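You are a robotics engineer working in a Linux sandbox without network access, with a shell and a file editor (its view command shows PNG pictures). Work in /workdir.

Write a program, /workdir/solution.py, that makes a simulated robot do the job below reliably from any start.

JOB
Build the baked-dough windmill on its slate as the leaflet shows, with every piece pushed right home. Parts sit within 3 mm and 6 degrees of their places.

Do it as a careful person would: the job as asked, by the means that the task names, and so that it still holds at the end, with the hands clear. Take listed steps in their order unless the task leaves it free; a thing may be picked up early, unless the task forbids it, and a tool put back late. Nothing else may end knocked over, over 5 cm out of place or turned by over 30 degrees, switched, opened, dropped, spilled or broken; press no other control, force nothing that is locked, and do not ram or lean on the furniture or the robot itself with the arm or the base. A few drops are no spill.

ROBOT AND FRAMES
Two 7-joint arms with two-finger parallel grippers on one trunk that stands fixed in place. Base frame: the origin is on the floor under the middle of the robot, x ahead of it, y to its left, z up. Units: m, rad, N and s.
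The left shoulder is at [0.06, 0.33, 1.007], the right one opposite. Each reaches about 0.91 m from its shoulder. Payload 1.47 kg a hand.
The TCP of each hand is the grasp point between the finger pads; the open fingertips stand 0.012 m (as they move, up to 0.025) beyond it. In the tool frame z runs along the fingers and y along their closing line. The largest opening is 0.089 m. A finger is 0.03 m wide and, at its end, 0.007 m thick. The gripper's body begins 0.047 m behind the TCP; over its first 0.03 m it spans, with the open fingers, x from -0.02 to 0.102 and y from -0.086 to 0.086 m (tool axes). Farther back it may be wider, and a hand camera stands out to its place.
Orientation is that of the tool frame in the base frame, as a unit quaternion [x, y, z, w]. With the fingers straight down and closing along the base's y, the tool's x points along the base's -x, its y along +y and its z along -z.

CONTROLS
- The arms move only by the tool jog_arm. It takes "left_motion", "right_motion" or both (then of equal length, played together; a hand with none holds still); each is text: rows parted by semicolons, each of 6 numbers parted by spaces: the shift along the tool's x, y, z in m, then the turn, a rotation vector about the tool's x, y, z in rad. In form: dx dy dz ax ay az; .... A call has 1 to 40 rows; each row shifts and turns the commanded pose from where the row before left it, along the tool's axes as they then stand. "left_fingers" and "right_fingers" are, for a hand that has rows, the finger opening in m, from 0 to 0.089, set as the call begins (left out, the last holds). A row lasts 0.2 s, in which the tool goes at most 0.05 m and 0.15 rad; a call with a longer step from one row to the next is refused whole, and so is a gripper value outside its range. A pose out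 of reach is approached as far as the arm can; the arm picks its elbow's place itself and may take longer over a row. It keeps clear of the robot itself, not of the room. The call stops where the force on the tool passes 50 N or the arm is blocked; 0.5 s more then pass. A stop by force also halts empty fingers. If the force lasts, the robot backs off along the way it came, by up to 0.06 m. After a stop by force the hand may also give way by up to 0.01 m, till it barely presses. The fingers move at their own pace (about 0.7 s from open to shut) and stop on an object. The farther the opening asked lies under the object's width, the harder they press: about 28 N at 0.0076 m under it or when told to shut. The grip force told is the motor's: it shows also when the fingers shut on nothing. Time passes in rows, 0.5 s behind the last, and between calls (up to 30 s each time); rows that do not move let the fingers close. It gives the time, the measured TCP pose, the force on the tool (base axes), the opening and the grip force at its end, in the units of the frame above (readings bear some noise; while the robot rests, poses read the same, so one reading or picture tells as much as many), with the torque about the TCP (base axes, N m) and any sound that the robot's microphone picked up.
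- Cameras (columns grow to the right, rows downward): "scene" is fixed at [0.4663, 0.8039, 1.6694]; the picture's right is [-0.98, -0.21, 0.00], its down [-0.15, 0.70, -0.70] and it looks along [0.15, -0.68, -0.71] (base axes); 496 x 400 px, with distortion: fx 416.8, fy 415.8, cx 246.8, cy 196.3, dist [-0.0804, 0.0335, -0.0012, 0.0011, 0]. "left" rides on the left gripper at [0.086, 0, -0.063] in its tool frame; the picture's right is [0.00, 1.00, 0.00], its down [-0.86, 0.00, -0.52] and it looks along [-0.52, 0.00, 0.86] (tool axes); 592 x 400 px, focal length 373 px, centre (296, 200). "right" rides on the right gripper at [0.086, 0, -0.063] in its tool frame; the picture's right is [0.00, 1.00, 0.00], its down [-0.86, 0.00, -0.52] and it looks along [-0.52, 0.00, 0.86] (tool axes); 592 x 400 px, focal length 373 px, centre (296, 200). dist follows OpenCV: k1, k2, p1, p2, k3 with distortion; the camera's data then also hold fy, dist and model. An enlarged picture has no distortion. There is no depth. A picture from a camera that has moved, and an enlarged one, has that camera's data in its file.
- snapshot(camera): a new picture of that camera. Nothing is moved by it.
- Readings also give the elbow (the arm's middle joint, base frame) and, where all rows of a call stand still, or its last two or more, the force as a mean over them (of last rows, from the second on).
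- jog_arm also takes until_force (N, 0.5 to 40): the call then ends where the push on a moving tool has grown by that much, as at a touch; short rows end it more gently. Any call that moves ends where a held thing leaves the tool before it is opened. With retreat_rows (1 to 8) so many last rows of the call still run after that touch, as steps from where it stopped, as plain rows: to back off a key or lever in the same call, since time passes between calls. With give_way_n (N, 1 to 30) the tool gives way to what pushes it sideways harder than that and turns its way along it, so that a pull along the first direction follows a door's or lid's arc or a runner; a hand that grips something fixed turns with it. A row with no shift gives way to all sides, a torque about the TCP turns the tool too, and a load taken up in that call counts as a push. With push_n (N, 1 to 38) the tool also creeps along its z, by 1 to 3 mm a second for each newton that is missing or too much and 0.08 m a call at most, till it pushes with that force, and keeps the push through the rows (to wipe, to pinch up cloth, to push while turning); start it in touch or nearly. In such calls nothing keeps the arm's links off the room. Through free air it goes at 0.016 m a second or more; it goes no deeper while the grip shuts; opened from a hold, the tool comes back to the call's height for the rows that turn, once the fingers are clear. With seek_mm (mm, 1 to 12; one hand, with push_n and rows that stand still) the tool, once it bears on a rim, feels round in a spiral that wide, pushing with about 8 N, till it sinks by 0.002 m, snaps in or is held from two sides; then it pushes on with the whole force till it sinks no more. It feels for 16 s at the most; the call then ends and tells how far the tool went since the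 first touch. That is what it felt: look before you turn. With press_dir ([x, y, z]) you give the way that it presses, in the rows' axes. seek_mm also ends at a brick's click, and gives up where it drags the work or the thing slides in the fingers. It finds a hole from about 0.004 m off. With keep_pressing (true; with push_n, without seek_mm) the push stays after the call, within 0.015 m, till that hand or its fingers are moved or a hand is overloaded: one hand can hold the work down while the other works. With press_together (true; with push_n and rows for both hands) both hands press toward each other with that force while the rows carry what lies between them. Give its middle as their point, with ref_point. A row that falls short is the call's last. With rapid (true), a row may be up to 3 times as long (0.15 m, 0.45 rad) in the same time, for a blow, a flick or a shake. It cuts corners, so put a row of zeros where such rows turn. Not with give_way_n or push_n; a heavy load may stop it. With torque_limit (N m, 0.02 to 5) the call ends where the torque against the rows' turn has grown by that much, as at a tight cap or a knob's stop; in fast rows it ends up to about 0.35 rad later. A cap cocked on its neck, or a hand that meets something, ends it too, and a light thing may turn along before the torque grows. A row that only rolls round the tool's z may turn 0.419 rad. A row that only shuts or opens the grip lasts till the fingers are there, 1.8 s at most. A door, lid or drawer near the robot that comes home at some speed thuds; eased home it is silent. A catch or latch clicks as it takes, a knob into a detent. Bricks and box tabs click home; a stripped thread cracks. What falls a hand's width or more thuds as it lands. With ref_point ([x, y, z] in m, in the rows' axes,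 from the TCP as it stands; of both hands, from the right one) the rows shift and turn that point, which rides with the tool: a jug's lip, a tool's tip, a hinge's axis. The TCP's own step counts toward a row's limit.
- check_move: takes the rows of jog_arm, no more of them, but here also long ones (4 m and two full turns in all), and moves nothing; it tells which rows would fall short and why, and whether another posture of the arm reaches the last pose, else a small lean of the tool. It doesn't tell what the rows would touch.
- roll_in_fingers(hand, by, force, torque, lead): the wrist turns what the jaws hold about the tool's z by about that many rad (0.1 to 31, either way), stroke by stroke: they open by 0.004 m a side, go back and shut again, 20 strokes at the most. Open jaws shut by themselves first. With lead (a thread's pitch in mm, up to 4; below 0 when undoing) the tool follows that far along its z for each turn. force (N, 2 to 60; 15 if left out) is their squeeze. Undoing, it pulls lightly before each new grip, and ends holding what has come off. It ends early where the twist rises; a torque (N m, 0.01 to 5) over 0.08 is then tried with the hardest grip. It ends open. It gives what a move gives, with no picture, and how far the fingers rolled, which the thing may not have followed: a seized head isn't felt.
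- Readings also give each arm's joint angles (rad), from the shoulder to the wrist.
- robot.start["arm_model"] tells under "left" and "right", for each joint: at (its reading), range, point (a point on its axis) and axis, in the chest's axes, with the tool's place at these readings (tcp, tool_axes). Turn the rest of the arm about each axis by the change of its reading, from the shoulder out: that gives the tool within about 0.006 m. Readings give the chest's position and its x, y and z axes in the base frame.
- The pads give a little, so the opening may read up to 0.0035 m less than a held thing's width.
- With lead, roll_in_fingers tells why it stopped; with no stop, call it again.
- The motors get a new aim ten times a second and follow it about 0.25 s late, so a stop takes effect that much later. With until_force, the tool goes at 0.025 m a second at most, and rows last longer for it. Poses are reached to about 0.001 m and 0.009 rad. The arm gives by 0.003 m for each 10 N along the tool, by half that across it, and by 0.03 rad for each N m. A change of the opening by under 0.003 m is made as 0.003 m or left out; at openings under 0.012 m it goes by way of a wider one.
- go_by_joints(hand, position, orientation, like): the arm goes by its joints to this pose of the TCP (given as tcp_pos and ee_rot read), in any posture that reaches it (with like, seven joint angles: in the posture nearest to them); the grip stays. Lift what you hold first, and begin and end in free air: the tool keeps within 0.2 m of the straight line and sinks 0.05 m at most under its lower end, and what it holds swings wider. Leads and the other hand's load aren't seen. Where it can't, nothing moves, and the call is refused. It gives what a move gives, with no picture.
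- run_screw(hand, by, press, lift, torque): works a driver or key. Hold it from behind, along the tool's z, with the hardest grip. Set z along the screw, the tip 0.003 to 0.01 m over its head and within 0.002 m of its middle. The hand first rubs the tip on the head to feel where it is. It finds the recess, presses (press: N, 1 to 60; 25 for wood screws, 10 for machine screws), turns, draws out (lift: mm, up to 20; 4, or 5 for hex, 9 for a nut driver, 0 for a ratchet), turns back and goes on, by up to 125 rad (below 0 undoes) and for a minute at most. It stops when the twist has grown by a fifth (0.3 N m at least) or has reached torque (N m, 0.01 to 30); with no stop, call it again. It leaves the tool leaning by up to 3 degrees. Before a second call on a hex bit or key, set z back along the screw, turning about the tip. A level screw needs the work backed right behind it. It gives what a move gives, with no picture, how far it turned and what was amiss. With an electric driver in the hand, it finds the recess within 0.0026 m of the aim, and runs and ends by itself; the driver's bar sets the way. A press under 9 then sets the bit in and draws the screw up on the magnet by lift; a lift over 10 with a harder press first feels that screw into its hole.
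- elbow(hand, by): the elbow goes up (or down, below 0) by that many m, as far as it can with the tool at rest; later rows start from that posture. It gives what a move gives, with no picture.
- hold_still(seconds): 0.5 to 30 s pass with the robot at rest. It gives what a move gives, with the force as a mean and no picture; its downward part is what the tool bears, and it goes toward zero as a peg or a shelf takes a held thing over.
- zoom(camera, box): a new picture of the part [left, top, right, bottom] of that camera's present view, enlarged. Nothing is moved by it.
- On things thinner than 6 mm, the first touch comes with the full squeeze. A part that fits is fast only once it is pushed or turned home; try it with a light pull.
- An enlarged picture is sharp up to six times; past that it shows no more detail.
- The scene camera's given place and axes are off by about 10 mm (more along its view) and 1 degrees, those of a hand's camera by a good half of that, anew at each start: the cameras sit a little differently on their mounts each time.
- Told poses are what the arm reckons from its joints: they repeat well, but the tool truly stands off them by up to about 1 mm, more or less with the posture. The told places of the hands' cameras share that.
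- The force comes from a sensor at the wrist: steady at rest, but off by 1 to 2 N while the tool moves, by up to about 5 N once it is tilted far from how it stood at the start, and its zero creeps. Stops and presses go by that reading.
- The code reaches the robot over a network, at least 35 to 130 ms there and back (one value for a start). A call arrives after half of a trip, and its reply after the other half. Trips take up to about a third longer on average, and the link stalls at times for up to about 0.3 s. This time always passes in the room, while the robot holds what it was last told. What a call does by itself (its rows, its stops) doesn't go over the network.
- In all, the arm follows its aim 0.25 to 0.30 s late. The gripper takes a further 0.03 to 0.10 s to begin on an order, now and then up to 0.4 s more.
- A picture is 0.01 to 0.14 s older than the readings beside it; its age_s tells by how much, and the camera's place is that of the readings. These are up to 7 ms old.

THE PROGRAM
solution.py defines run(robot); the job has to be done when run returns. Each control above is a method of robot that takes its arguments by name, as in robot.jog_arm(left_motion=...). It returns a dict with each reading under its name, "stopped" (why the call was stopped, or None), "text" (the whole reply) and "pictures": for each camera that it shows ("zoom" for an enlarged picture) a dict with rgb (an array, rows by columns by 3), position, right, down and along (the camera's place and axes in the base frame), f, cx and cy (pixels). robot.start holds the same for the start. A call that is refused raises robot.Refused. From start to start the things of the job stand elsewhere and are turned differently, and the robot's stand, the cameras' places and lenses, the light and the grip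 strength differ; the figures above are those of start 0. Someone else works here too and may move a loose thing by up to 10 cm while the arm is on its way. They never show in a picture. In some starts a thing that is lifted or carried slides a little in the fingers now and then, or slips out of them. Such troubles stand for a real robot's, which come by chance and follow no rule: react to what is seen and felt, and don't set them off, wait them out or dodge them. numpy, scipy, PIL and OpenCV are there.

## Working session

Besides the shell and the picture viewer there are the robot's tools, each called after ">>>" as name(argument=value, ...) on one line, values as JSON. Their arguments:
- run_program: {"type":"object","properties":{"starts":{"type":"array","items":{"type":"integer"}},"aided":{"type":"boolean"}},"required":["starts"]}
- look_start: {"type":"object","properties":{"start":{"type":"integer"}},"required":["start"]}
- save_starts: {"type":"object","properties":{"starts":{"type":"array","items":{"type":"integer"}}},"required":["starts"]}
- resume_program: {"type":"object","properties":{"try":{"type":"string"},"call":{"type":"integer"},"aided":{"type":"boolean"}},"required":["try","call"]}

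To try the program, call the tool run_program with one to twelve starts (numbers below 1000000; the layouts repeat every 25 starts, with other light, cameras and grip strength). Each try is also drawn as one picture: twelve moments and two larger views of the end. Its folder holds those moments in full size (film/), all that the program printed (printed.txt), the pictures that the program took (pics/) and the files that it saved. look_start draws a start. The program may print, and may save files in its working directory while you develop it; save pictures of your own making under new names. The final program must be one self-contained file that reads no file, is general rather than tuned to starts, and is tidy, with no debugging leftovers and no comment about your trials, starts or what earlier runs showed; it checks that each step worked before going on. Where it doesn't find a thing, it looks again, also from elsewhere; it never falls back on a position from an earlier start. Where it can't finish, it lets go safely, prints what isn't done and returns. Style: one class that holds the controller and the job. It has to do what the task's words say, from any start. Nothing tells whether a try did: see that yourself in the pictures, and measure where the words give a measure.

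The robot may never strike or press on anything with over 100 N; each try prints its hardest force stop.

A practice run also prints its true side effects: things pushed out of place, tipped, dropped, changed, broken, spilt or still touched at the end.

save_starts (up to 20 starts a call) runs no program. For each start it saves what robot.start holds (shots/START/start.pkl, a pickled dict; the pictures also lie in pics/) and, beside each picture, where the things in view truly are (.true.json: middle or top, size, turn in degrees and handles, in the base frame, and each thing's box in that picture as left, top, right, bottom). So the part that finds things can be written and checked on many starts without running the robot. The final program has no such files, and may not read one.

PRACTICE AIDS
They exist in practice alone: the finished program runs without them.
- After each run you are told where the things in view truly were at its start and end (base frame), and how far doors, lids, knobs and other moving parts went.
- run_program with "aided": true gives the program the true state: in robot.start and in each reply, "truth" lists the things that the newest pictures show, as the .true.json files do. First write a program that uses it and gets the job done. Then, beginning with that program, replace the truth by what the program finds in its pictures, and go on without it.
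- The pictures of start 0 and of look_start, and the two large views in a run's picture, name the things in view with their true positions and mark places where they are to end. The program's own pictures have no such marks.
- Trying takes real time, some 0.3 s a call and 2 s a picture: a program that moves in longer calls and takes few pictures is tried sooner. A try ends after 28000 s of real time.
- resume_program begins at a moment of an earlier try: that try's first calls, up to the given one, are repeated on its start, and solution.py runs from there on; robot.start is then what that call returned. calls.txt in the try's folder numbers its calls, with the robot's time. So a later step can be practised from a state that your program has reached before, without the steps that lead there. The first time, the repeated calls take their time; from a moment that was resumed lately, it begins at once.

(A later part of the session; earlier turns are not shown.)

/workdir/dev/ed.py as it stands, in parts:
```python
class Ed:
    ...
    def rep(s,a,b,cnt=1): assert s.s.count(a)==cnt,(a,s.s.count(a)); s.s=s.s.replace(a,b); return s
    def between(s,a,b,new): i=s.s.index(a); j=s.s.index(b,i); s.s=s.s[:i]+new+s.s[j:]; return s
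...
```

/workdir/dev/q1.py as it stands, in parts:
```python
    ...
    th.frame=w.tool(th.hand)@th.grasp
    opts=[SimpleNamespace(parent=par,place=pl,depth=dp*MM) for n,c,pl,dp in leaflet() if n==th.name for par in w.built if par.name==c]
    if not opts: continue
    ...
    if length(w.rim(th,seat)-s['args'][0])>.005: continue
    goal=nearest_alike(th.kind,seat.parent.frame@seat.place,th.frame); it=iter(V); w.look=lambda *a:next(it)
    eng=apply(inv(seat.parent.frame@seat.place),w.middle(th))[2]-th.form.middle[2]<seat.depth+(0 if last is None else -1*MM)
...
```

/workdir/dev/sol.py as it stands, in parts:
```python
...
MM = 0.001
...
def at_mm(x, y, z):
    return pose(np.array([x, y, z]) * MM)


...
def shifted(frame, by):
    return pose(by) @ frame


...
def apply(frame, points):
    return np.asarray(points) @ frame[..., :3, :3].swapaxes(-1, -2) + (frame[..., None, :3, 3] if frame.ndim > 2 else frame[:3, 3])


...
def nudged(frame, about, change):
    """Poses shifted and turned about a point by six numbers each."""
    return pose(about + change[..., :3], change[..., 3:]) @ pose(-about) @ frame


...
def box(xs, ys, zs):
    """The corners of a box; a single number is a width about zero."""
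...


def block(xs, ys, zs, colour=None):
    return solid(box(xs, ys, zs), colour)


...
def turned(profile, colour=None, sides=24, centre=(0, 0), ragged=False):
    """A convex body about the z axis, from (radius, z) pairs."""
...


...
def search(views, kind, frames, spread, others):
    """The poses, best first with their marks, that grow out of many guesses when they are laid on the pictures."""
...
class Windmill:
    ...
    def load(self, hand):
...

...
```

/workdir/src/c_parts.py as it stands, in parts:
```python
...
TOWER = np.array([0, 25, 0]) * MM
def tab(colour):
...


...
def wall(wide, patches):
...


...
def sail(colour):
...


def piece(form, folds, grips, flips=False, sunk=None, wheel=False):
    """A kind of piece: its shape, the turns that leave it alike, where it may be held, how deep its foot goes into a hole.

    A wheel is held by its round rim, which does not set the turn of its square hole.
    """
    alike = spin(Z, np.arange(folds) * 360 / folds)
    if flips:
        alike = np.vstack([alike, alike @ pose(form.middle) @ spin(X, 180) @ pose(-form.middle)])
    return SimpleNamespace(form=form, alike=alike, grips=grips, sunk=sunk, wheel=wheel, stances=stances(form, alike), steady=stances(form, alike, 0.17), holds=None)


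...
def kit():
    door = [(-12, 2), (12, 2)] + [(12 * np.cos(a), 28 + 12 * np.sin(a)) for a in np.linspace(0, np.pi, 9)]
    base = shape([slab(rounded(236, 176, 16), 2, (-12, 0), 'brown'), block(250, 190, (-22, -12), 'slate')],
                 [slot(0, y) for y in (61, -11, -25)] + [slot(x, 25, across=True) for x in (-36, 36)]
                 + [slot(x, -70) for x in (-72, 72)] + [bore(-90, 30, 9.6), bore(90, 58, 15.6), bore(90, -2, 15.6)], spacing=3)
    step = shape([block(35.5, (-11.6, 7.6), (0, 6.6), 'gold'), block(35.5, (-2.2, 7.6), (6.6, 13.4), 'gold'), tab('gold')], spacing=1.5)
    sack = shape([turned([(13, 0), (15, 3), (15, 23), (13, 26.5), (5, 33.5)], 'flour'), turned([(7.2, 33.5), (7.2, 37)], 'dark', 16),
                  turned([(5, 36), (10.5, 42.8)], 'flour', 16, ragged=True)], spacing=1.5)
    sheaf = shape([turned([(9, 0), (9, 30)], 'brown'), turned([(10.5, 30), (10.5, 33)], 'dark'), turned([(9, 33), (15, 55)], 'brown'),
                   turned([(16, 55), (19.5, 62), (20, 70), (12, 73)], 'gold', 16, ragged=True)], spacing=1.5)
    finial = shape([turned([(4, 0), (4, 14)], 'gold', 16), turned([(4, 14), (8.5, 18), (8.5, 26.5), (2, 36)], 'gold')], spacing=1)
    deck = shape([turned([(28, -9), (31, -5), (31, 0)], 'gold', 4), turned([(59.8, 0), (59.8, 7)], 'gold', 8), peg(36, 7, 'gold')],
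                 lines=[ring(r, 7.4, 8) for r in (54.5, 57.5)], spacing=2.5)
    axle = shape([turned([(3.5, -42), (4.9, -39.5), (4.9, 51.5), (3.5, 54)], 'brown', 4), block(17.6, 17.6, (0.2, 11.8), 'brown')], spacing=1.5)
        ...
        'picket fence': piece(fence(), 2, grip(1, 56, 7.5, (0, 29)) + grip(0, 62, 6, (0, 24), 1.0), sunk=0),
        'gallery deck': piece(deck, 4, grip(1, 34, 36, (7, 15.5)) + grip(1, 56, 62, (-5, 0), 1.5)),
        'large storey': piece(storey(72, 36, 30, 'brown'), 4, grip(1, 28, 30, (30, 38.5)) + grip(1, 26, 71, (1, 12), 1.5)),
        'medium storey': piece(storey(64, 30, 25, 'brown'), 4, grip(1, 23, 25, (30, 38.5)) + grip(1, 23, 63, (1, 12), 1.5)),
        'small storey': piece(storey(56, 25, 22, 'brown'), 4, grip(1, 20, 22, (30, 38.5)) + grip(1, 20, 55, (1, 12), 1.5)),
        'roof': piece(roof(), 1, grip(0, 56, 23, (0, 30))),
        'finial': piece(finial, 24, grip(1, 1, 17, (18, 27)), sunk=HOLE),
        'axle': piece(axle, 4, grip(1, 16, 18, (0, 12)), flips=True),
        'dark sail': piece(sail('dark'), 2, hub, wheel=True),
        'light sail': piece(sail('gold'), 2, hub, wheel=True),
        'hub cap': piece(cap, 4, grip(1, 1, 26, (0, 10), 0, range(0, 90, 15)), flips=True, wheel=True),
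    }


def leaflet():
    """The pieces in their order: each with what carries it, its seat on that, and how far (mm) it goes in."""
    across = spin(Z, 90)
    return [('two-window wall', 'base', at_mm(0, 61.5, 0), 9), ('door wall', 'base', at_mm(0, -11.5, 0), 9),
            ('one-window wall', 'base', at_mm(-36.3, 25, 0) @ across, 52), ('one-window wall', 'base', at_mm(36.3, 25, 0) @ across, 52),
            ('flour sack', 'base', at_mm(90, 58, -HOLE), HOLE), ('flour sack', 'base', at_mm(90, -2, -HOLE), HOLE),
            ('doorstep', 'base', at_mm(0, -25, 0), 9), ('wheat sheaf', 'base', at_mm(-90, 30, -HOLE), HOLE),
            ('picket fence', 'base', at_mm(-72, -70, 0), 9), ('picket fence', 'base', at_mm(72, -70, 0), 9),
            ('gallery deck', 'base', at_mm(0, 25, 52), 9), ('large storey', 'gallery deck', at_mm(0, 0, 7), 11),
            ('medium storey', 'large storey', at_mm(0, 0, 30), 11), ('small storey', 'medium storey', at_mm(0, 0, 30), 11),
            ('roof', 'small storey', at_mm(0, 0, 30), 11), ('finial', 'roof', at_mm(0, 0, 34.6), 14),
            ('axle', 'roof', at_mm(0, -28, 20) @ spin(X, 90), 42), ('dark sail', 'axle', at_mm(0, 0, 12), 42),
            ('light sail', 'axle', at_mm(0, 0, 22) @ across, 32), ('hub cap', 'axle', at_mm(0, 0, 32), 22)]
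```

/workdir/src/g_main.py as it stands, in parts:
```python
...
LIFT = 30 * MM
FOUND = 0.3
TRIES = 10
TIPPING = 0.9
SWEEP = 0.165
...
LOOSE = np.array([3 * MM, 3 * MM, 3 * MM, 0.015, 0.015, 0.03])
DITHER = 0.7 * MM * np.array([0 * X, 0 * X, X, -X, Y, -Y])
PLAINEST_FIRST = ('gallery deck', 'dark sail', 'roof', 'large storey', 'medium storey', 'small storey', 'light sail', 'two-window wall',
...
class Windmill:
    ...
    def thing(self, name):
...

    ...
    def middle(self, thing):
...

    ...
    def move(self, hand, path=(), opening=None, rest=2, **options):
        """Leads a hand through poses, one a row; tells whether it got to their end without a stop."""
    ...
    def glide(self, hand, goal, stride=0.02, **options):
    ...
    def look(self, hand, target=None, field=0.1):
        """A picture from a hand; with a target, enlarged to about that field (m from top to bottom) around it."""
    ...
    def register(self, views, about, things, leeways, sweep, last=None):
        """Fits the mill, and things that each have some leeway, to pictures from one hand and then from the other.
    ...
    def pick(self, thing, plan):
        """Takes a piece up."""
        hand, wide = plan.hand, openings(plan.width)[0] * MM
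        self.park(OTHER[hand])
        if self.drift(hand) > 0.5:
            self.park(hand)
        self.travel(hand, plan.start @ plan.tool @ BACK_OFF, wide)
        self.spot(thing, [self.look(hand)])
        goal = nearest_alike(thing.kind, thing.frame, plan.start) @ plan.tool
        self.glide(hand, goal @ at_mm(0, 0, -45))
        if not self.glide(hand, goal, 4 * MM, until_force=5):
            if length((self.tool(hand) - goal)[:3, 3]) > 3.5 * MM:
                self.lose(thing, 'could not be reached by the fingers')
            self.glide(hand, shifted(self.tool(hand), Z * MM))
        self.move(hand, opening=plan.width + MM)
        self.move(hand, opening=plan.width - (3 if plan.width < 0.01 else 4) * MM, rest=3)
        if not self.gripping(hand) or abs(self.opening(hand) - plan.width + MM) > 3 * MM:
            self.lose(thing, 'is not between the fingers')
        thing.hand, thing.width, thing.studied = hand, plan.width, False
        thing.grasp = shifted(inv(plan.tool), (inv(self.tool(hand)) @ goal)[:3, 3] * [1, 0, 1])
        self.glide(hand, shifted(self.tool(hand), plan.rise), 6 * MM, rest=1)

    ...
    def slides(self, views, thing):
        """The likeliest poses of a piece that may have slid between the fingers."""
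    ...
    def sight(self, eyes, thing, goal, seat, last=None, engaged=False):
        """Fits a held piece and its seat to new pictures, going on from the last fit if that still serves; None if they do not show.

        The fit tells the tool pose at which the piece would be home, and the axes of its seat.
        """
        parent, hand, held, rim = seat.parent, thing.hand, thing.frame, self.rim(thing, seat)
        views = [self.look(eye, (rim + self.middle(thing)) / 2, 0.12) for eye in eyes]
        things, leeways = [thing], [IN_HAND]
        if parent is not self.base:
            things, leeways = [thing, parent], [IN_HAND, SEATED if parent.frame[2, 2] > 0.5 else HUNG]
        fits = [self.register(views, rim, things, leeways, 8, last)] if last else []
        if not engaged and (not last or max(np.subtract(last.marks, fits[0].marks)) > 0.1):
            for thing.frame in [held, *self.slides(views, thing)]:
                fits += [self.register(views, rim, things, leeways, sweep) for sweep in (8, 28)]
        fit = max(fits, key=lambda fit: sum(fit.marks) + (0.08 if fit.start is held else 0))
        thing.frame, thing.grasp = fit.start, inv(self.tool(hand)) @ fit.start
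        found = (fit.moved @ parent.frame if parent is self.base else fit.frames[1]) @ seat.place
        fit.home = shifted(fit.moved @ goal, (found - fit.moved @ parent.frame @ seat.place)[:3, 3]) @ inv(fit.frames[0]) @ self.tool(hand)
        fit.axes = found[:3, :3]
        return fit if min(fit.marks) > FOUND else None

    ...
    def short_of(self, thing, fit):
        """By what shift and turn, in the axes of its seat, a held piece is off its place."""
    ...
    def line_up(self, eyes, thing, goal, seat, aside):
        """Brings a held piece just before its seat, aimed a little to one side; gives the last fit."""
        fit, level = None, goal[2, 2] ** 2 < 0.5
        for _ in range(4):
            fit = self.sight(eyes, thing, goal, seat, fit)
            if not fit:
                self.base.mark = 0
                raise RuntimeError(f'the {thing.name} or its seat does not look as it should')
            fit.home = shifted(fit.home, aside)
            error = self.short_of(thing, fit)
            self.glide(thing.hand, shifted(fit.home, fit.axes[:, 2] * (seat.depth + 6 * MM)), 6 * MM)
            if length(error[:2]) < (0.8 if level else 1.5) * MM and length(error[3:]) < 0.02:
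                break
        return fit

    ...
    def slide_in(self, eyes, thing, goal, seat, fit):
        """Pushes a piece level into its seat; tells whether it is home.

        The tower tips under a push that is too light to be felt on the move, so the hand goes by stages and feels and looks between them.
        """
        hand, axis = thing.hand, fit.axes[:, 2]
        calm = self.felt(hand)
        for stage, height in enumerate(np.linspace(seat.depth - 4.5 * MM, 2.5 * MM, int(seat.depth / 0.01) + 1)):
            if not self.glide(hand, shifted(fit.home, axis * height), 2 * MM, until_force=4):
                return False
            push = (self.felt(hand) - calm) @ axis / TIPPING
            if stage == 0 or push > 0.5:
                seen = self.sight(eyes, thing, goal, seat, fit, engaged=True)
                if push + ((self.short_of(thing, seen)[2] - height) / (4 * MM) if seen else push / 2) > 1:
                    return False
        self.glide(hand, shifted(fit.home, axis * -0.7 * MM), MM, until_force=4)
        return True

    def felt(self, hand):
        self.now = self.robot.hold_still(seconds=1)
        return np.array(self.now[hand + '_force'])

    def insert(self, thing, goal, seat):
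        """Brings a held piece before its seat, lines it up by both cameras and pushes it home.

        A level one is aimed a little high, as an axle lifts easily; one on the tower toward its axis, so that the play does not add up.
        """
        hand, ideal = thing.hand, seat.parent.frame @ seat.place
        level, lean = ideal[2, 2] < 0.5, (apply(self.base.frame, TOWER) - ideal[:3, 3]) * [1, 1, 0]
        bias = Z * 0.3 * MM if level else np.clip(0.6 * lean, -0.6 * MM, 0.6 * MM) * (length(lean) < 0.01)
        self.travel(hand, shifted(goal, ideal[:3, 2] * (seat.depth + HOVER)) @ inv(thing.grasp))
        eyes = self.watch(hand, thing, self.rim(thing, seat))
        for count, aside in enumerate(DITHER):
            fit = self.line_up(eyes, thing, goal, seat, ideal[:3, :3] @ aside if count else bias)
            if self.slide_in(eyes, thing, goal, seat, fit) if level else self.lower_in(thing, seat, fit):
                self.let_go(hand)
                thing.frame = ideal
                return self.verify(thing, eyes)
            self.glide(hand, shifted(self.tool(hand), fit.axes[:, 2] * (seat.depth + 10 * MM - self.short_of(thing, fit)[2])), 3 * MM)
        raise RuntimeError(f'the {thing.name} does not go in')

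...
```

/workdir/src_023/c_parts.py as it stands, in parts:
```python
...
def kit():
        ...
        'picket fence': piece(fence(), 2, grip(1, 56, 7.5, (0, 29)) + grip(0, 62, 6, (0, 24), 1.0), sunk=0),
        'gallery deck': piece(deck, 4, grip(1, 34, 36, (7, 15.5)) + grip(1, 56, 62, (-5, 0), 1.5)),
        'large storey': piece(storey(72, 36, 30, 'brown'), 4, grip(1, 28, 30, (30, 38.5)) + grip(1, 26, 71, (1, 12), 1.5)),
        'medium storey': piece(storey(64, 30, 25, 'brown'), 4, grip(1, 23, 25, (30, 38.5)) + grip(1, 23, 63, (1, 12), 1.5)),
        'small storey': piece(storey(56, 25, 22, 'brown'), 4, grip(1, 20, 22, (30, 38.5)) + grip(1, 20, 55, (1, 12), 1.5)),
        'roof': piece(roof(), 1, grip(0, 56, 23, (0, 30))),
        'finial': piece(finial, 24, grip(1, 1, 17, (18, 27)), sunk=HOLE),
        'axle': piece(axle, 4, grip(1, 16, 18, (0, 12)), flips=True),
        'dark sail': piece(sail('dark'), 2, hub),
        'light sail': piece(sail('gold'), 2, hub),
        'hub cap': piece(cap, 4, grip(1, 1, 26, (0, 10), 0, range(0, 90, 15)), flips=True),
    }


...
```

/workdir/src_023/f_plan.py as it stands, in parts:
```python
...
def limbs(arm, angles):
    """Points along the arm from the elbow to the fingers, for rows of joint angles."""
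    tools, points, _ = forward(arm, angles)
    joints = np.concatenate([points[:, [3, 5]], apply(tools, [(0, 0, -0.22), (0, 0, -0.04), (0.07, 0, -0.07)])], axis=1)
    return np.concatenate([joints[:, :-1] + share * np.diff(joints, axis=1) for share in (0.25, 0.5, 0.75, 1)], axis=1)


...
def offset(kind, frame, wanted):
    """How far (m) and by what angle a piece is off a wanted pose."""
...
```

```bash
cd /workdir && awk '/MOUNT doorstep/,/MOUNT wheat/' runs/023_start108/log.txt | grep -v "free\| reg" | cut -c1-170 | tail -22; echo; awk '/MOUNT doorstep/,/MOUNT wheat/' runs/023_start115/log.txt | grep -v "free\| reg" | cut -c1-170 | tail -32; for s in 102 104 108 109 112 115 117; do echo "-- $s"; grep -h '!!' runs/023_start$s/log.txt | grep -v "doorstep\|hub cap" | cut -c1-120; done
```

```text
 188   472s   picked None o 0.0343 F 8.0 [0.1s]
 190   483s    watch ['left', 'right'] [-0.1  0.9 -0.5] [0.5s]
 192   483s    short [-4.2 -1.5 26.9] [ 6.1 -0.7  0.9] [6.4 6.8] home [534.7  71.2 774.1] [1.3s]
 195   486s    short [ 0.5 -0.5 13.3] [0.2 0.1 0.2] [5.5 3.8] home [535.2  71.3 775.8] [1.1s]
 197   490s    STOP  [523.7  68.1 810.6] F [0.4, 0.3, -0.7] M [-0.04, 0.07, 0.0]
 200   492s    short [ 0.4 -1.2 29.7] [-4.3 -0.8  1.2] [4.8 7. ] home [534.7  71.3 773.9] [1.3s]
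 203   495s    short NONE
 203   495s   !! insert the doorstep or its seat does not look as it should
 203   495s   check_base
 209   514s   base 0.87 [559.6  71.2 774. ] 0.0 err [-0.4  1.2  0. ] y-90.0/-90 t0.0/0 [0.7s]
 209   514s   put_away doorstep
 213   532s     STOP  [401.3 -15.7 782.3] F [0.6, 0.0, -0.5] M [-0.01, 0.1, 0.01]
 213   532s     let go doorstep [0.6, 0.0, -0.5] by force [409.1 -17.3 773.7]
 215   535s   route doorstep left final 1.97 w 36 z src [-0.0, 0.0, -1.0] dst [-0.0, 0.0, -1.0] [0.2s]
 218   547s    spot doorstep 0.35 moved [2.3 3.6] err [ 3.8 -2.6  0.2] y-123.6/-124 t0.1/0 [0.0s]
 223   556s   picked None o 0.0343 F 8.1 [0.2s]
 225   567s    watch ['left', 'right'] [-0.   0.9 -0.4] [0.5s]
 227   567s    short [ 0.7 -4.7 27.2] [1.2 0.  0.1] [5.9 6.7] home [539.4  71.  773.5] [1.0s]
 230   570s    short [-0.2  0.3 14.8] [-0.  -0.1  0.2] [5.5 6.3] home [539.5  71.1 773.6] [0.2s]
 232   574s    let go doorstep [-1.9, 1.1, 3.5] None [537.4  70.9 775.8]
 238   578s    VERIFIED doorstep err [-0.1 -1.2  0.2] y-90.0/-91 t0.0/0 local [  1.2 -27.1   2.2]
 238   578s  ==== MOUNT wheat sheaf real 1056

 258   623s    short [-1.5  0.9  8.9] [-2.9 -0.5 -0.4] [5.7 3.1] home [627.9 -79.7 777.9] [1.1s]
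 261   626s    short [ 1.6 -1.6  8.7] [-0.8 -0.5  0.2] [5.8 3.1] home [627.4 -79.9 777.9] [0.1s]
 263   630s    STOP  [621.5 -81.  807.4] F [0.6, -0.1, 0.7] M [0.06, 0.02, -0.03]
 266   631s    short [  0.6 -10.7  26.3] [0.9 0.1 0.3] [5.9 5.8] home [637.8 -79.3 770.4] [1.4s]
 269   635s    short [-2.4  0.7 10.7] [-0.8  0.   0.8] [3.3 5.2] home [633.9 -79.5 776.4] [1.1s]
 272   637s    short [ 0.   0.6 12.3] [-0.1  0.   0.1] [3.5 4.7] home [634.3 -79.7 776.4] [0.1s]
 274   640s    STOP  [628.  -80.9 808.5] F [-2.2, -0.3, 1.2] M [0.02, 0.13, 0.0]
 277   642s    short [ 4.9  7.7 37. ] [ 0.4  0.5 -0.3] [3.6 8.2] home [634.6 -79.4 773.3] [1.3s]
 280   645s    short NONE
 280   645s   !! insert the doorstep or its seat does not look as it should
 280   645s   check_base
 285   662s   base 0.87 [659.9 -79.5 774. ] 0.1 err [-0.1  0.5  0. ] y-90.1/-90 t0.0/0 [0.9s]
 285   662s   put_away doorstep
 290   681s     STOP  [507.1 -93.5 779. ] F [0.3, -0.8, 0.7] M [0.07, 0.08, -0.02]
 290   681s     let go doorstep [0.3, -0.8, 0.7] by force [517.9 -89.7 775.4]
 292   685s   route doorstep right final 2.5 w 36 z src [-0.0, -0.0, -1.0] dst [-0.0, 0.0, -1.0] [0.3s]
 294   686s    spot doorstep 0.43 moved [3.1 0.8] err [5.7 2.7 1.2] y-60.7/-60 t0.3/90 [0.0s]
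 299   696s   picked None o 0.0343 F 7.0 [0.1s]
 301   706s    watch ['right', 'left'] [ 0.  -1.  -0.3] [0.5s]
 303   706s    short [-0.7 -1.5 27.8] [ 0.3  0.3 -0.3] [6.  5.1] home [636.1 -79.4 772.7] [1.5s]
 306   710s    short [  0.7 -11.7  22.8] [ 0.7 -0.5  0.5] [5.6 8.6] home [634.9 -79.5 773.8] [1.4s]
 309   713s    short [-1.4 -5.7 14.7] [-3.2 -0.6  2.2] [3.6 4.3] home [634.2 -79.6 774. ] [1.4s]
 312   716s    short [-2.1  1.2 10.6] [-0.1 -0.3  0.5] [3.5 4. ] home [629.5 -79.6 777.1] [1.4s]
 314   720s    STOP  [632.8 -80.3 810.9] F [-2.0, -1.0, 1.0] M [0.03, 0.1, 0.02]
 317   722s    short [-0.6  0.6 31.5] [ 0.5  1.8 -1.9] [3.6 8.5] home [635.3 -80.  774.1] [1.4s]
 320   725s    short NONE
 320   725s   !! insert the doorstep or its seat does not look as it should
 320   725s  !! mount mounting the doorstep did not work
 321   733s  abandon doorstep
 325   752s   STOP  [453.7  31.4 783.6] F [0.4, -0.8, 0.5] M [0.13, 0.11, -0.01]
 325   752s   let go doorstep [0.4, -0.8, 0.5] by force [457.9  29.9 773.3]
 328   761s  ==== MOUNT wheat sheaf real 1573
-- 102
-- 104
 151   389s    !! spot the flour sack does not show where it was
 151   389s   !! pick the flour sack does not show where it was
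-- 108
-- 109
-- 112
-- 115
-- 117
  45   120s   !! spot the flour sack does not show where it was
  45   120s  !! pick the flour sack does not show where it was
```

```bash
cd /workdir && ls runs/023_start108 | grep -v "^s0"; grep VERIFIED runs/023_start108/log.txt | cut -c1-140; python - <<'E'
import pickle,glob,numpy as np
for st in (102,108,115):
    fs=sorted(glob.glob(f'runs/023_start{st}/s*_reg.pkl'))
    for f in fs[-22:]:
        s=pickle.load(open(f,'rb')); T={x['name']:x['centre'] for x in s['truth']}
        if 'dark windmill roof' in T: print(st,f[-13:-8],{k[:6]:T[k] for k in T if 'roof' in k or 'deck' in k or 'small' in k or 'base' in k})
E
```

```text
calls.txt
film
film.png
log.txt
pics
printed.txt
solution.py
  63   161s    VERIFIED two-window wall err [-0.3 -0.3  0.4] y-90.2/90 t0.0/0 local [ 0.1 61.7 21.4]
  83   213s    VERIFIED door wall err [-0.3 -0.3  0.4] y-90.2/90 t0.0/0 local [  0.3 -11.3  21.4]
 103   260s    VERIFIED one-window wall err [0.3 0.2 0.4] y-0.2/-180 t0.0/0 local [-36.3  25.2  21.4]
 123   308s    VERIFIED one-window wall err [ 0.1 -0.4  0.4] y-0.2/180 t0.0/0 local [36.3 25.2 21.4]
 145   365s    VERIFIED flour sack err [-0.5 -0.5 -0.1] y-90.2/79 t0.0/0 local [89.3 58.7 10.9]
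 168   423s    VERIFIED flour sack err [-0.3 -0.5 -0.1] y-90.2/-137 t0.0/0 local [90.5 -1.1 10.9]
 238   578s    VERIFIED doorstep err [-0.1 -1.2  0.2] y-90.0/-91 t0.0/0 local [  1.2 -27.1   2.2]
 259   623s    VERIFIED wheat sheaf err [-0.4 -0.4  0. ] y-90.0/77 t0.0/0 local [-89.6  30.6  26. ]
 281   676s    VERIFIED picket fence err [-0.1 -0.2  0.3] y-90.0/-90 t0.0/0 local [-71.8 -70.1  12.3]
 300   725s    VERIFIED picket fence err [-0.8 -1.3  0.3] y-90.0/-90 t0.0/0 local [ 73.3 -69.8  12.3]
 320   767s    VERIFIED gallery deck err [-0.4  0.5 -0.5] y-90.0/-90 t0.0/0 local [-1.5 25.6 56.5]
 341   806s    VERIFIED large storey err [-0.1  0.7 -0.5] y-90.0/0 t0.0/0 local [-1.7 25.9 79.5]
 362   854s    VERIFIED medium storey err [ 0.2  0.1 -0.5] y-90.0/90 t0.0/0 local [ -1.1  26.2 109.5]
 385   900s    VERIFIED small storey err [-0.1 -0.1 -0.5] y-90.0/0 t0.0/0 local [  0.1  25.9 139.5]
 405   945s    VERIFIED roof err [-0.9  0.2 -1. ] y-90.0/-90 t0.0/0 local [ -0.2  52.1 173. ]
 425   988s    VERIFIED finial err [-0.3  0.9 -0.4] y-90.0/-127 t0.0/0 local [  0.1  25.7 201.6]
 465  1059s    VERIFIED axle  local [ -0.4  -8.  169. ]
 503  1134s    VERIFIED dark sail  local [ -0.  -18.8 169. ]
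 539  1205s    VERIFIED light sail  local [ -0.3 -29.  169. ]
 576  1278s    VERIFIED hub cap  local [  0.2 -38.2 169. ]
102 s0509 {'windmi': [0.61, 0.02, 0.763], 'galler': [0.637, 0.021, 0.831], 'small ': [0.636, 0.022, 0.914], 'dark w': [0.661, 0.021, 0.965]}
102 s0517 {'windmi': [0.61, 0.02, 0.763], 'galler': [0.637, 0.021, 0.831], 'small ': [0.636, 0.021, 0.914], 'dark w': [0.662, 0.02, 0.948]}
102 s0529 {'windmi': [0.61, 0.02, 0.763], 'galler': [0.637, 0.021, 0.831], 'small ': [0.636, 0.021, 0.914], 'dark w': [0.662, 0.02, 0.948]}
102 s0532 {'windmi': [0.61, 0.02, 0.763], 'galler': [0.637, 0.021, 0.831], 'small ': [0.636, 0.021, 0.914], 'dark w': [0.662, 0.02, 0.948]}
102 s0540 {'windmi': [0.61, 0.02, 0.763], 'galler': [0.637, 0.021, 0.831], 'small ': [0.636, 0.021, 0.914], 'dark w': [0.662, 0.02, 0.948]}
102 s0553 {'windmi': [0.61, 0.02, 0.763], 'galler': [0.637, 0.021, 0.831], 'small ': [0.636, 0.021, 0.914], 'dark w': [0.662, 0.02, 0.948]}
102 s0556 {'windmi': [0.61, 0.02, 0.763], 'galler': [0.637, 0.021, 0.831], 'small ': [0.636, 0.021, 0.914], 'dark w': [0.662, 0.02, 0.948]}
102 s0562 {'windmi': [0.61, 0.02, 0.763], 'galler': [0.637, 0.021, 0.831], 'small ': [0.636, 0.021, 0.914], 'dark w': [0.662, 0.02, 0.948]}
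102 s0577 {'windmi': [0.61, 0.02, 0.763], 'galler': [0.637, 0.021, 0.831], 'small ': [0.636, 0.02, 0.914], 'dark w': [0.663, 0.019, 0.948]}
102 s0590 {'windmi': [0.61, 0.02, 0.763], 'galler': [0.637, 0.021, 0.831], 'small ': [0.636, 0.02, 0.914], 'dark w': [0.663, 0.019, 0.948]}
102 s0593 {'windmi': [0.61, 0.02, 0.763], 'galler': [0.637, 0.021, 0.831], 'small ': [0.636, 0.02, 0.914], 'dark w': [0.663, 0.019, 0.948]}
102 s0599 {'windmi': [0.61, 0.02, 0.763], 'galler': [0.637, 0.021, 0.831], 'small ': [0.636, 0.02, 0.914], 'dark w': [0.662, 0.019, 0.948]}
102 s0614 {'windmi': [0.61, 0.02, 0.763], 'galler': [0.637, 0.021, 0.831], 'small ': [0.636, 0.02, 0.914], 'dark w': [0.663, 0.02, 0.948]}
102 s0627 {'windmi': [0.61, 0.02, 0.763], 'galler': [0.637, 0.021, 0.831], 'small ': [0.636, 0.02, 0.914], 'dark w': [0.663, 0.02, 0.948]}
102 s0630 {'windmi': [0.61, 0.02, 0.763], 'galler': [0.637, 0.021, 0.831], 'small ': [0.636, 0.02, 0.914], 'dark w': [0.663, 0.02, 0.948]}
102 s0636 {'windmi': [0.61, 0.02, 0.763], 'galler': [0.637, 0.021, 0.831], 'small ': [0.636, 0.02, 0.914], 'dark w': [0.663, 0.02, 0.948]}
102 s0649 {'windmi': [0.61, 0.02, 0.763], 'galler': [0.637, 0.021, 0.831], 'small ': [0.637, 0.02, 0.914], 'dark w': [0.663, 0.02, 0.948]}
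102 s0664 {'windmi': [0.61, 0.02, 0.763], 'galler': [0.637, 0.021, 0.831], 'small ': [0.637, 0.02, 0.914], 'dark w': [0.663, 0.02, 0.948]}
102 s0667 {'windmi': [0.61, 0.02, 0.763], 'galler': [0.637, 0.021, 0.831], 'small ': [0.637, 0.02, 0.914], 'dark w': [0.663, 0.02, 0.948]}
102 s0673 {'windmi': [0.61, 0.02, 0.763], 'galler': [0.637, 0.021, 0.831], 'small ': [0.637, 0.02, 0.914], 'dark w': [0.663, 0.02, 0.948]}
102 s0677 {'windmi': [0.61, 0.02, 0.763], 'galler': [0.637, 0.021, 0.831], 'small ': [0.637, 0.02, 0.914], 'dark w': [0.663, 0.02, 0.948]}
102 s0686 {'windmi': [0.61, 0.02, 0.763], 'galler': [0.637, 0.021, 0.831], 'small ': [0.637, 0.02, 0.914], 'dark w': [0.663, 0.02, 0.948]}
108 s0397 {'windmi': [0.56, 0.07, 0.763], 'small ': [0.586, 0.07, 0.914], 'dark w': [0.611, 0.07, 0.977]}
108 s0405 {'windmi': [0.56, 0.07, 0.763], 'galler': [0.586, 0.071, 0.831], 'small ': [0.586, 0.07, 0.914], 'dark w': [0.613, 0.07, 0.948]}
108 s0417 {'windmi': [0.56, 0.07, 0.763], 'small ': [0.586, 0.07, 0.914], 'dark w': [0.613, 0.07, 0.948]}
108 s0425 {'windmi': [0.56, 0.07, 0.763], 'galler': [0.586, 0.071, 0.831], 'small ': [0.586, 0.07, 0.914], 'dark w': [0.613, 0.07, 0.948]}
108 s0439 {'windmi': [0.56, 0.07, 0.763], 'galler': [0.586, 0.071, 0.831], 'small ': [0.586, 0.07, 0.914], 'dark w': [0.613, 0.07, 0.948]}
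108 s0442 {'windmi': [0.56, 0.07, 0.763], 'galler': [0.586, 0.071, 0.831], 'small ': [0.586, 0.07, 0.914], 'dark w': [0.613, 0.07, 0.948]}
108 s0448 {'windmi': [0.56, 0.07, 0.763], 'galler': [0.586, 0.071, 0.831], 'small ': [0.586, 0.07, 0.914], 'dark w': [0.613, 0.07, 0.948]}
108 s0458 {'windmi': [0.56, 0.07, 0.763], 'galler': [0.586, 0.071, 0.831], 'small ': [0.586, 0.07, 0.914], 'dark w': [0.613, 0.07, 0.948]}
108 s0465 {'windmi': [0.56, 0.07, 0.763], 'galler': [0.586, 0.071, 0.831], 'small ': [0.587, 0.07, 0.914], 'dark w': [0.613, 0.07, 0.948]}
108 s0479 {'windmi': [0.56, 0.07, 0.763], 'galler': [0.586, 0.071, 0.831], 'small ': [0.587, 0.07, 0.914], 'dark w': [0.613, 0.07, 0.948]}
108 s0482 {'windmi': [0.56, 0.07, 0.763], 'galler': [0.586, 0.071, 0.831], 'small ': [0.587, 0.07, 0.914], 'dark w': [0.613, 0.07, 0.948]}
108 s0488 {'windmi': [0.56, 0.07, 0.763], 'galler': [0.586, 0.071, 0.831], 'small ': [0.587, 0.07, 0.914], 'dark w': [0.613, 0.07, 0.948]}
108 s0503 {'windmi': [0.56, 0.07, 0.763], 'galler': [0.586, 0.071, 0.831], 'small ': [0.587, 0.07, 0.914], 'dark w': [0.613, 0.07, 0.948]}
108 s0517 {'windmi': [0.56, 0.07, 0.763], 'small ': [0.587, 0.07, 0.914], 'dark w': [0.613, 0.07, 0.948]}
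108 s0520 {'windmi': [0.56, 0.07, 0.763], 'small ': [0.587, 0.07, 0.914], 'dark w': [0.613, 0.07, 0.948]}
108 s0526 {'windmi': [0.56, 0.07, 0.763], 'small ': [0.587, 0.07, 0.914], 'dark w': [0.613, 0.07, 0.948]}
108 s0539 {'windmi': [0.56, 0.07, 0.763], 'galler': [0.586, 0.071, 0.831], 'small ': [0.587, 0.07, 0.914], 'dark w': [0.613, 0.07, 0.948]}
108 s0553 {'windmi': [0.56, 0.07, 0.763], 'small ': [0.587, 0.07, 0.914], 'dark w': [0.613, 0.07, 0.948]}
108 s0556 {'windmi': [0.56, 0.07, 0.763], 'small ': [0.587, 0.07, 0.914], 'dark w': [0.613, 0.07, 0.948]}
108 s0559 {'windmi': [0.56, 0.07, 0.763], 'small ': [0.587, 0.07, 0.914], 'dark w': [0.613, 0.07, 0.948]}
108 s0565 {'windmi': [0.56, 0.07, 0.763], 'galler': [0.586, 0.071, 0.831], 'small ': [0.587, 0.07, 0.914], 'dark w': [0.614, 0.07, 0.948]}
108 s0576 {'windmi': [0.56, 0.07, 0.763], 'galler': [0.586, 0.071, 0.831], 'small ': [0.587, 0.07, 0.914], 'dark w': [0.614, 0.07, 0.948]}
115 s0460 {'windmi': [0.661, -0.08, 0.763], 'galler': [0.686, -0.079, 0.832], 'small ': [0.475, -0.352, 0.772], 'dark w': [0.455, -0.246, 0.776]}
115 s0474 {'windmi': [0.661, -0.08, 0.763], 'galler': [0.686, -0.079, 0.832], 'small ': [0.684, -0.08, 0.943], 'dark w': [0.455, -0.246, 0.776]}
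115 s0482 {'windmi': [0.661, -0.08, 0.763], 'galler': [0.686, -0.079, 0.832], 'small ': [0.686, -0.08, 0.915], 'dark w': [0.455, -0.246, 0.776]}
115 s0495 {'windmi': [0.661, -0.08, 0.763], 'galler': [0.686, -0.079, 0.832], 'small ': [0.686, -0.08, 0.915], 'dark w': [0.711, -0.079, 0.976]}
115 s0498 {'windmi': [0.661, -0.08, 0.763], 'galler': [0.686, -0.079, 0.832], 'small ': [0.686, -0.08, 0.915], 'dark w': [0.711, -0.081, 0.966]}
115 s0506 {'windmi': [0.661, -0.08, 0.763], 'galler': [0.686, -0.079, 0.831], 'small ': [0.686, -0.08, 0.914], 'dark w': [0.711, -0.079, 0.948]}
115 s0521 {'windmi': [0.661, -0.08, 0.763], 'galler': [0.686, -0.079, 0.831], 'small ': [0.686, -0.08, 0.914], 'dark w': [0.711, -0.079, 0.948]}
115 s0529 {'windmi': [0.661, -0.08, 0.763], 'galler': [0.686, -0.079, 0.831], 'small ': [0.686, -0.08, 0.914], 'dark w': [0.711, -0.079, 0.948]}
115 s0542 {'windmi': [0.661, -0.08, 0.763], 'galler': [0.686, -0.079, 0.831], 'small ': [0.686, -0.08, 0.914], 'dark w': [0.711, -0.079, 0.948]}
115 s0545 {'windmi': [0.661, -0.08, 0.763], 'galler': [0.686, -0.079, 0.831], 'small ': [0.686, -0.08, 0.914], 'dark w': [0.711, -0.079, 0.948]}
115 s0551 {'windmi': [0.661, -0.08, 0.763], 'galler': [0.686, -0.079, 0.831], 'small ': [0.686, -0.08, 0.914], 'dark w': [0.711, -0.079, 0.948]}
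115 s0566 {'windmi': [0.661, -0.08, 0.763], 'galler': [0.686, -0.079, 0.831], 'small ': [0.686, -0.08, 0.914], 'dark w': [0.712, -0.08, 0.948]}
115 s0580 {'windmi': [0.661, -0.08, 0.763], 'galler': [0.686, -0.079, 0.831], 'small ': [0.686, -0.08, 0.914], 'dark w': [0.712, -0.08, 0.948]}
115 s0583 {'windmi': [0.661, -0.08, 0.763], 'galler': [0.686, -0.079, 0.831], 'small ': [0.686, -0.08, 0.914], 'dark w': [0.712, -0.08, 0.948]}
115 s0589 {'windmi': [0.661, -0.08, 0.763], 'galler': [0.686, -0.079, 0.831], 'small ': [0.686, -0.08, 0.914], 'dark w': [0.712, -0.08, 0.948]}
115 s0604 {'windmi': [0.661, -0.08, 0.763], 'galler': [0.686, -0.079, 0.831], 'small ': [0.686, -0.08, 0.914], 'dark w': [0.713, -0.079, 0.948]}
115 s0618 {'windmi': [0.661, -0.08, 0.763], 'galler': [0.686, -0.079, 0.831], 'small ': [0.686, -0.08, 0.914], 'dark w': [0.713, -0.079, 0.948]}
115 s0624 {'windmi': [0.661, -0.08, 0.763], 'galler': [0.686, -0.079, 0.831], 'small ': [0.686, -0.08, 0.914], 'dark w': [0.713, -0.079, 0.948]}
115 s0637 {'windmi': [0.661, -0.08, 0.763], 'galler': [0.686, -0.079, 0.831], 'small ': [0.687, -0.079, 0.914], 'dark w': [0.713, -0.079, 0.948]}
115 s0652 {'windmi': [0.661, -0.08, 0.763], 'galler': [0.686, -0.079, 0.831], 'small ': [0.687, -0.079, 0.914], 'dark w': [0.713, -0.079, 0.948]}
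115 s0658 {'windmi': [0.661, -0.08, 0.763], 'galler': [0.686, -0.079, 0.831], 'small ': [0.687, -0.079, 0.914], 'dark w': [0.713, -0.079, 0.948]}
115 s0669 {'windmi': [0.661, -0.08, 0.763], 'galler': [0.686, -0.079, 0.831], 'small ': [0.687, -0.079, 0.914], 'dark w': [0.713, -0.079, 0.948]}
```

```bash
cd /workdir && python - <<'E'
import re,glob,numpy as np,collections
np.set_printoptions(precision=1,suppress=True,linewidth=200)
D=collections.defaultdict(list)
for f in sorted(glob.glob('runs/023_start*/log.txt')):
    for l in open(f):
        m=re.search(r'VERIFIED ([a-z\- ]+?) +(?:err \[([^\]]*)\].*)?local \[([^\]]*)\]',l)
        if m:
            e=np.array((m.group(2) or '0 0 0').split(),float); p=np.array(m.group(3).split(),float)
            D[m.group(1)].append((p[0]+e[1],p[1]-e[0],p[1]))
for k in ('two-window wall','door wall','gallery deck','large storey','medium storey','small storey','roof','finial','axle','dark sail','light sail','hub cap'):
    a=np.array(D[k]); print(k[:10].ljust(10),'x',a[:,0],'y',a[:,1],'seen',a[:,2].mean().round(1))
E
```

```text
two-window x [  0.  -71.9   0.   -0.5  -0.2  -1.  -73.   -1.   -0.2  -0.6] y [ 61.  -70.1  62.   61.1  62.   61.  -70.   62.   62.   62.1] seen 35.3
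door wall  x [0.  0.  0.7 0.  0.  0.  0.  0.4] y [-11.  -11.  -10.9 -11.  -11.  -11.  -11.  -10. ] seen -10.9
gallery de x [-1.  -0.1 -1.  -1.  -1.  -1.   0.4] y [27. 25. 26. 26. 24. 24. 24.] seen 25.4
large stor x [-1.1  0.  -1.   0.  -1.  -1.  -0.6] y [26. 25. 26. 27. 25. 24. 25.] seen 25.7
medium sto x [-1.   0.9 -1.   0.  -1.  -0.1 -1.6] y [26.  25.  26.  27.  25.  24.  25.1] seen 26.1
small stor x [-2.   0.   0.   0.  -2.  -0.1 -0.6] y [26.  25.  26.  26.  25.  25.  25.1] seen 26.0
roof       x [-0.1 -1.1  0.   0.  -1.1 -1.2 -1.2] y [52. 50. 53. 53. 51. 50. 51.] seen 51.7
finial     x [-0.2  0.   1.   0.  -0.5 -0.1  0.3] y [25.2 25.8 26.  26.  25.7 24.  25.5] seen 25.5
axle       x [-0.3 -0.5 -0.4  0.4 -1.   0.   0.4] y [-8.6 -8.2 -8.  -7.7 -8.3 -8.8 -8.7] seen -8.3
dark sail  x [-0.8 -0.2  0.   0.2 -1.1 -0.4  1.3] y [-19.4 -19.  -18.8 -18.5 -19.4 -19.6 -19.3] seen -19.1
light sail x [-0.2 -1.3 -0.3  0.4 -1.1 -0.1  0.9] y [-29.5 -29.7 -29.  -28.6 -29.6 -29.7 -29.5] seen -29.4
hub cap    x [-0.4  0.2 -1.   0.3] y [-38.8 -38.2 -39.3 -39.5] seen -39.0
```

```bash
cd /workdir && python - <<'E'
import sys; sys.path.insert(0,'dev')
from ed import Ed
with Ed('src/c_parts.py') as e:
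    e.rep("piece(sail('dark'), 2, hub, wheel=True)","piece(sail('dark'), 2, hub)")
    e.rep("piece(sail('gold'), 2, hub, wheel=True)","piece(sail('gold'), 2, hub)")
    e.rep("A wheel is held by its round rim, which does not set the turn of its square hole.","A wheel is small and held by its round rim, so only its square hole shows how it is turned.")
    e.rep("""block(35.5, (-2.2, 7.6), (6.6, 13.4), 'gold'), tab('gold')], spacing=1.5)""","""block(35.5, (-3.6, 7.6), (6.6, 13.4), 'gold'), tab('gold')],
                 lines=[box(35.8, (-3.6, 7.8), (6.8, 7))[[0, 2, 6, 4]]], spacing=1.5)""")
    e.rep("('doorstep', 'base', at_mm(0, -25, 0), 9)","('doorstep', 'base', at_mm(0, -25, 0), 52)")
    e.rep("and how far (mm) it goes in.","and how far (mm) it goes in or down along a wall.")
with Ed('src/g_main.py') as e:
    e.rep("DITHER = 0.7 * MM * np.array([0 * X, 0 * X, X, -X, Y, -Y])","DITHER = 0.7 * MM * np.array([0 * X, 1.5 * Z, X - 1.5 * Z, -X, Y, -Y])")
    e.rep('''        self.move(hand, opening=plan.width + MM)
        self.move(hand, opening=plan.width - (3 if plan.width < 0.01 else 4) * MM, rest=3)
''','''        self.move(hand, opening=plan.width + 1.5 * MM)
        self.move(hand, opening=plan.width - (2 if thing.kind.wheel else 3 if plan.width < 0.01 else 4) * MM, rest=3)
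''')
    e.rep('''for eye in eyes]
        things, leeways''','''for eye in eyes]
        if thing.kind.wheel:
            views.append(self.look(hand, self.middle(thing), 0.06))
        things, leeways''')
    e.between('''            for thing.frame in [held, *self.slides''','''        thing.frame, thing.grasp = fit.start''','''            fits += [self.register(views, rim, things, leeways, sweep) for sweep in (8, 28)]
            for thing.frame in self.slides(views, thing) if max(fit.marks[1] for fit in fits) < CLEAR else ():
                fits += [self.register(views, rim, things, leeways, sweep) for sweep in (8, 28)]
        fit = max(fits, key=lambda fit: sum(fit.marks) - np.dot((15, 0.6), offset(thing.kind, fit.frames[0], held)))
''')
    e.rep("FOUND = 0.3\n","FOUND = 0.3\nCLEAR = 0.48\n")
    e.rep('''aimed a little to one side; gives the last fit."""''','''a little shifted and turned aside; gives the last fit."""''')
    e.rep("fit.home = shifted(fit.home, aside)","fit.home = nudged(fit.home, (fit.home @ thing.grasp)[:3, 3], aside)")
    e.between('''        for stage, height in enumerate(''','''    def felt''','''        for stage, height in enumerate([seat.depth - 4.5 * MM, *np.linspace(seat.depth - 7.5 * MM, 2.5 * MM, int(seat.depth / 0.01) + 1)]):
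            if not self.glide(hand, shifted(fit.home, axis * height), 2 * MM, until_force=4):
                return False
            push = (self.felt(hand) - calm) @ axis / TIPPING
            if stage < 2 or push > 0.5:
                seen = self.sight(eyes, thing, goal, seat, fit, engaged=True)
                if not seen or push + (self.short_of(thing, seen)[2] - height) / (3.5 * MM) > 1:
                    return False
        self.glide(hand, shifted(fit.home, axis * -0.5 * MM), MM, until_force=4)
        return True

''')
    e.rep('''one on the tower toward its axis, so that the play does not add up.''','''one on the tower toward a line just before its axis,
        so that the play does not add up when the sails are pushed on.''')
    e.rep("(apply(self.base.frame, TOWER) - ideal[:3, 3])","(apply(self.base.frame, TOWER - Y * MM) - ideal[:3, 3])")
    e.rep('''        for count, aside in enumerate(DITHER):
            fit = self.line_up(eyes, thing, goal, seat, ideal[:3, :3] @ aside if count else bias)
''','''        for count, (*aside, turn) in enumerate(DITHER):
            shift = ideal[:3, :2] @ aside if count > 1 else bias
            fit = self.line_up(eyes, thing, goal, seat, np.append(shift, ideal[:3, 2] * turn / thing.form.radius))
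''')
with Ed('src/f_plan.py') as e:
    e.rep("from the elbow to the fingers","from the shoulder to the fingers")
    e.rep("points[:, [3, 5]]","points[:, [1, 3, 5]]")
E
./build.sh; for s in 102 108 109 104 112; do python dev/q1.py runs/023_start$s doorstep | head -1| cut -c1-200; done
```

```text
(no output)
```

```bash
cd /workdir && sed -i 's/depth=dp\*MM) for n,c,pl,dp/depth=(9 if n=="doorstep" and "023" in d else dp)*MM) for n,c,pl,dp/; s/w.look=lambda \*a:next(it)/w.look=lambda *a:next(it,V[0])/' dev/q1.py && for s in 102 108 109 104 112 115; do python dev/q1.py runs/023_start$s doorstep 2>&1| head -1| cut -c1-200; done; python dev/q1.py runs/023_start112 cap | head -4 | cut -c1-200; python dev/q1.py runs/023_start112 one-w | head -5 | cut -c1-200; (time python dev/p1.py 100 107 113 123) 2>&1 | tail -30 | cut -c1-200
```

```text
s0195 doorstep * [5.6 7.4]  short [ 0.  -0.8 28.6] [-0.7 -0.4  0.2] home [585.5  19.7 773.5] err [ 0.3  0.  -0.2] y-89.8/-90 t0.8/0 0.6s
s0192 doorstep * [6.4 7.1]  short [-1.  -0.5 27.8] [0.3 0.2 0.2] home [534.5  71.1 773.4] err [ 0.5  0.1 -0. ] y-89.9/-90 t0.4/0 0.5s
s0197 doorstep * [6.1 7.6]  short [-1.1  1.1 27.9] [ 0.3 -0.9  1. ] home [585.1  70.3 774.1] err [0.1 0.1 0. ] y-89.0/-89 t0.9/2 0.6s
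s0245 doorstep * [6.  7.2]  short [ 0.4  0.2 26.4] [-0.1  0.3 -0. ] home [734.8  69.8 773.4] err [ 0.2 -0.4 -0.4] y-90.1/-90 t0.3/1 0.5s
s0236 doorstep * [6.5 7.6]  short [ 0.7 -0.2 27.9] [ 0.3 -0.  -0. ] home [734.4 -29.9 773.7] err [-0.3 -0.7  0.1] y-90.1/-90 t0.3/0 0.5s
s0207 doorstep * [6.1 4.7]  short [ 0.4  0.8 26.7] [-0.   0.2 -0.2] home [633.6 -79.3 773.5] err [-0.2 -0.4  0.9] y-90.3/-90 t0.2/0 1.6s
s0585 hub cap * [4.8 5.9 7.1]  short [ 1.3 -1.1 41.3] [-0.3 -0.3 -3.3] home [716.8 -26.9 944. ]  2.2s
s0588 hub cap   [4.5 6.  8.3]  short [ 0.6  0.1 27.8] [ 0.1 -0.3 -1.4] home [716.7 -26.7 944. ]  0.7s
s0594 hub cap   [4.4 5.4 8. ]  short [-0.1 -0.  18.2] [ 0.1 -0.3 -2.6] home [717.5 -26.7 944.7]  0.8s
s0598 hub cap NONE
s0128 one-wind * [7.2 7. ]  short [-1.7 -0.2 71. ] [0.2 0.1 0.2] home [785.5   6.5 773.4] err [0.4 0.  0.4] y0.2/0 t0.2/0 0.5s
s0131 one-wind   [7.1 7. ]  short [ 0.  -0.7 57.7] [-0.3 -0.2  0.2] home [785.4   6.5 773.3] err [-0.  -0.3  0.1] y0.2/0 t0.3/0 0.1s
s0152 one-wind * [6.7 7.2]  short [-2.8  0.1 64.6] [-0.   0.4  0.2] home [786.3 -66.3 779.8] err [ 0.3 -0.2 -0. ] y0.2/0 t0.4/0 0.5s
s0155 one-wind   [6.7 7. ]  short [-0.6  0.1 58.3] [ 0.   0.4 -0.3] home [786.1 -66.  779.8] err [ 0.5 -0.2 -0.3] y-0.4/0 t0.4/0 0.1s
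  File "/workdir/dev/sol.py", line 1413, in lose
    raise RuntimeError(f'the {thing.name} {trouble}')
RuntimeError: the flour sack is not between the fingers

During handling of the above exception, another exception occurred:

Traceback (most recent call last):
  File "/workdir/dev/p1.py", line 31, in <module>
    try: w.face_base()
         ~~~~~~~~~~~^^
  File "/workdir/dev/sol.py", line 1880, in face_base
    self.persist(f'setting the {thing.name} aside', self.carry, thing)
    ~~~~~~~~~~~~^^^^^^^^^^^^^^^^^^^^^^^^^^^^^^^^^^^^^^^^^^^^^^^^^^^^^^
  File "/workdir/dev/sol.py", line 1829, in persist
    print(f'Trying again: {trouble}.')
    ~~~~~^^^^^^^^^^^^^^^^^^^^^^^^^^^^^
  File "/workdir/dev/p1.py", line 9, in pr
    def pr(x): raise Once(x)
               ^^^^^^^^^^^^^
Once: Trying again: the flour sack is not between the fingers.
aside flour sack right 0.2 [0.539, -0.31, 0.773] up 1.0
two-windo: l 0.3 w8 [0.0] ; door wall: l 0.6 w8 [0.0] ; one-windo: l 0.3 w8 [0.0] ; one-windo: l 0.3 w8 [0.0] ; flour sac: l 1.2 w30 [1.1] | FAILED Trying again: the flour sack is not between the fing
===== 113 [ 0.7 -0.   0.8]
two-windo: l 1.1 w8 [0.0] ; door wall: l 0.6 w8 [0.0] ; one-windo: l 0.7 w8 [0.1] ; one-windo: l 0.7 w8 [0.1] ; flour sac: r 1.3 w30 [1.3] | FAILED Trying again: the flour sack is not between the fing
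===== 123 [0.7 0.  0.8]
two-windo: l 1.3 w8 [0.0] ; door wall: l 0.4 w8 [0.0] ; one-windo: l 0.7 w8 [0.1] ; one-windo: l 0.7 w8 [0.1] ; flour sac: r 2.0 w30 [0.4] | FAILED Trying again: the flour sack is not between the fing

real	1m25.813s
user	1m26.042s
sys	0m1.268s
```

```bash
cd /workdir && cat dev/p1.py
```

```text
# offline planner test on saved layouts
import sys,traceback,resource
from fake import *
import sol
_K=kit(); sol.kit=lambda:_K
exec(open('dev/hooks.py').read().split("def dump(")[0])
V='-v' in sys.argv
class Once(Exception): pass
def pr(x): raise Once(x)
sol.print=pr
def setup(st):
    r=Fake(int(st)%25); w=Windmill(r); s=pickle.load(open(f'dev/lay{st}.pkl','rb')); restore(w,s); r.arms=w.arms
    for h in HANDS: r.put(h,posture(w.arms[h],PARKED[h][None])[0])
    w.now=r.now
    w.look=lambda *a,**k:None; w.spot=lambda *a:None; w.seek=lambda t:None; w.register=lambda v,about,t,*a,**k:SimpleNamespace(moved=np.eye(4),frames=[x.frame for x in t],marks=[1]*(1+len(t)),start=t[0].frame); w.slides=lambda *a:[]; w.verify=lambda *a:None; w.base.mark=1
    for t in w.pieces: t.mark=1
    return r,w
if __name__=='__main__':
  for st in [a for a in sys.argv[1:] if a[0]!='-']:
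    r,w=setup(st); print('=====',st,w.base.frame[:3,3],flush=True); out=[]
    route=w.route; watch=w.watch
    def rt(th,*a,**k):
        t=time.process_time(); p=route(th,*a,**k); out.append(f"{p.hand[0]}{'' if p.target.seat is a[0] else '-SLOT' if p.target.seat else '-REST'} {p.cost:.1f} w{p.width*1000:.0f} "+(f"{(p.start@p.tool)[:3,2]}>{(p.goal@p.tool)[:3,2]}" if V else '')+f"[{time.process_time()-t:.1f}]"); return p
    def wt(h,*a):
        e=watch(h,*a); out.append('2eyes' if len(e)==2 else 'ONE-EYE'); return e
    w.route=rt; w.watch=wt
    ra=w.route_aside
    def rta(th):
        p=ra(th); print('aside',th.name,p.hand,round(p.cost,1),apply(p.goal,th.form.middle).round(3).tolist(),'up',round(p.goal[2,2],1)); return p
    w.route_aside=rta; w.check_base=lambda:print('base',w.base.frame[:2,3].round(3).tolist(),round(w.askew(),1))
    try: w.face_base()
    except Exception: traceback.print_exc()
    for name,carrier,seat,depth in leaflet():
        t=time.process_time(); r0=r.rows; out.clear()
        try: w.mount(name,carrier,seat,depth*MM)
        except Exception as e:
            out.append(f'FAILED {e}')
            if not isinstance(e,Once): traceback.print_exc()
            parent=next(t for t in w.built if t.name==carrier); th=min([t for t in w.pieces if t.name==name and not any(t is b for b in w.built)],key=lambda t:t.hand is None)
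            th.frame=parent.frame@seat; th.hand=None; w.built.append(th)
            for h in HANDS: r.put(h,posture(w.arms[h],PARKED[h][None])[0])
            w.now=r.now
        out[:]=[o for o in out if o!='2eyes']; print(f'{name[:9]}:',' | '.join(out),f'cpu {time.process_time()-t:.0f}'*(time.process_time()-t>5),end='\n' if V else '; ',flush=True)
    print('rss',resource.getrusage(0).ru_maxrss//1000)
```

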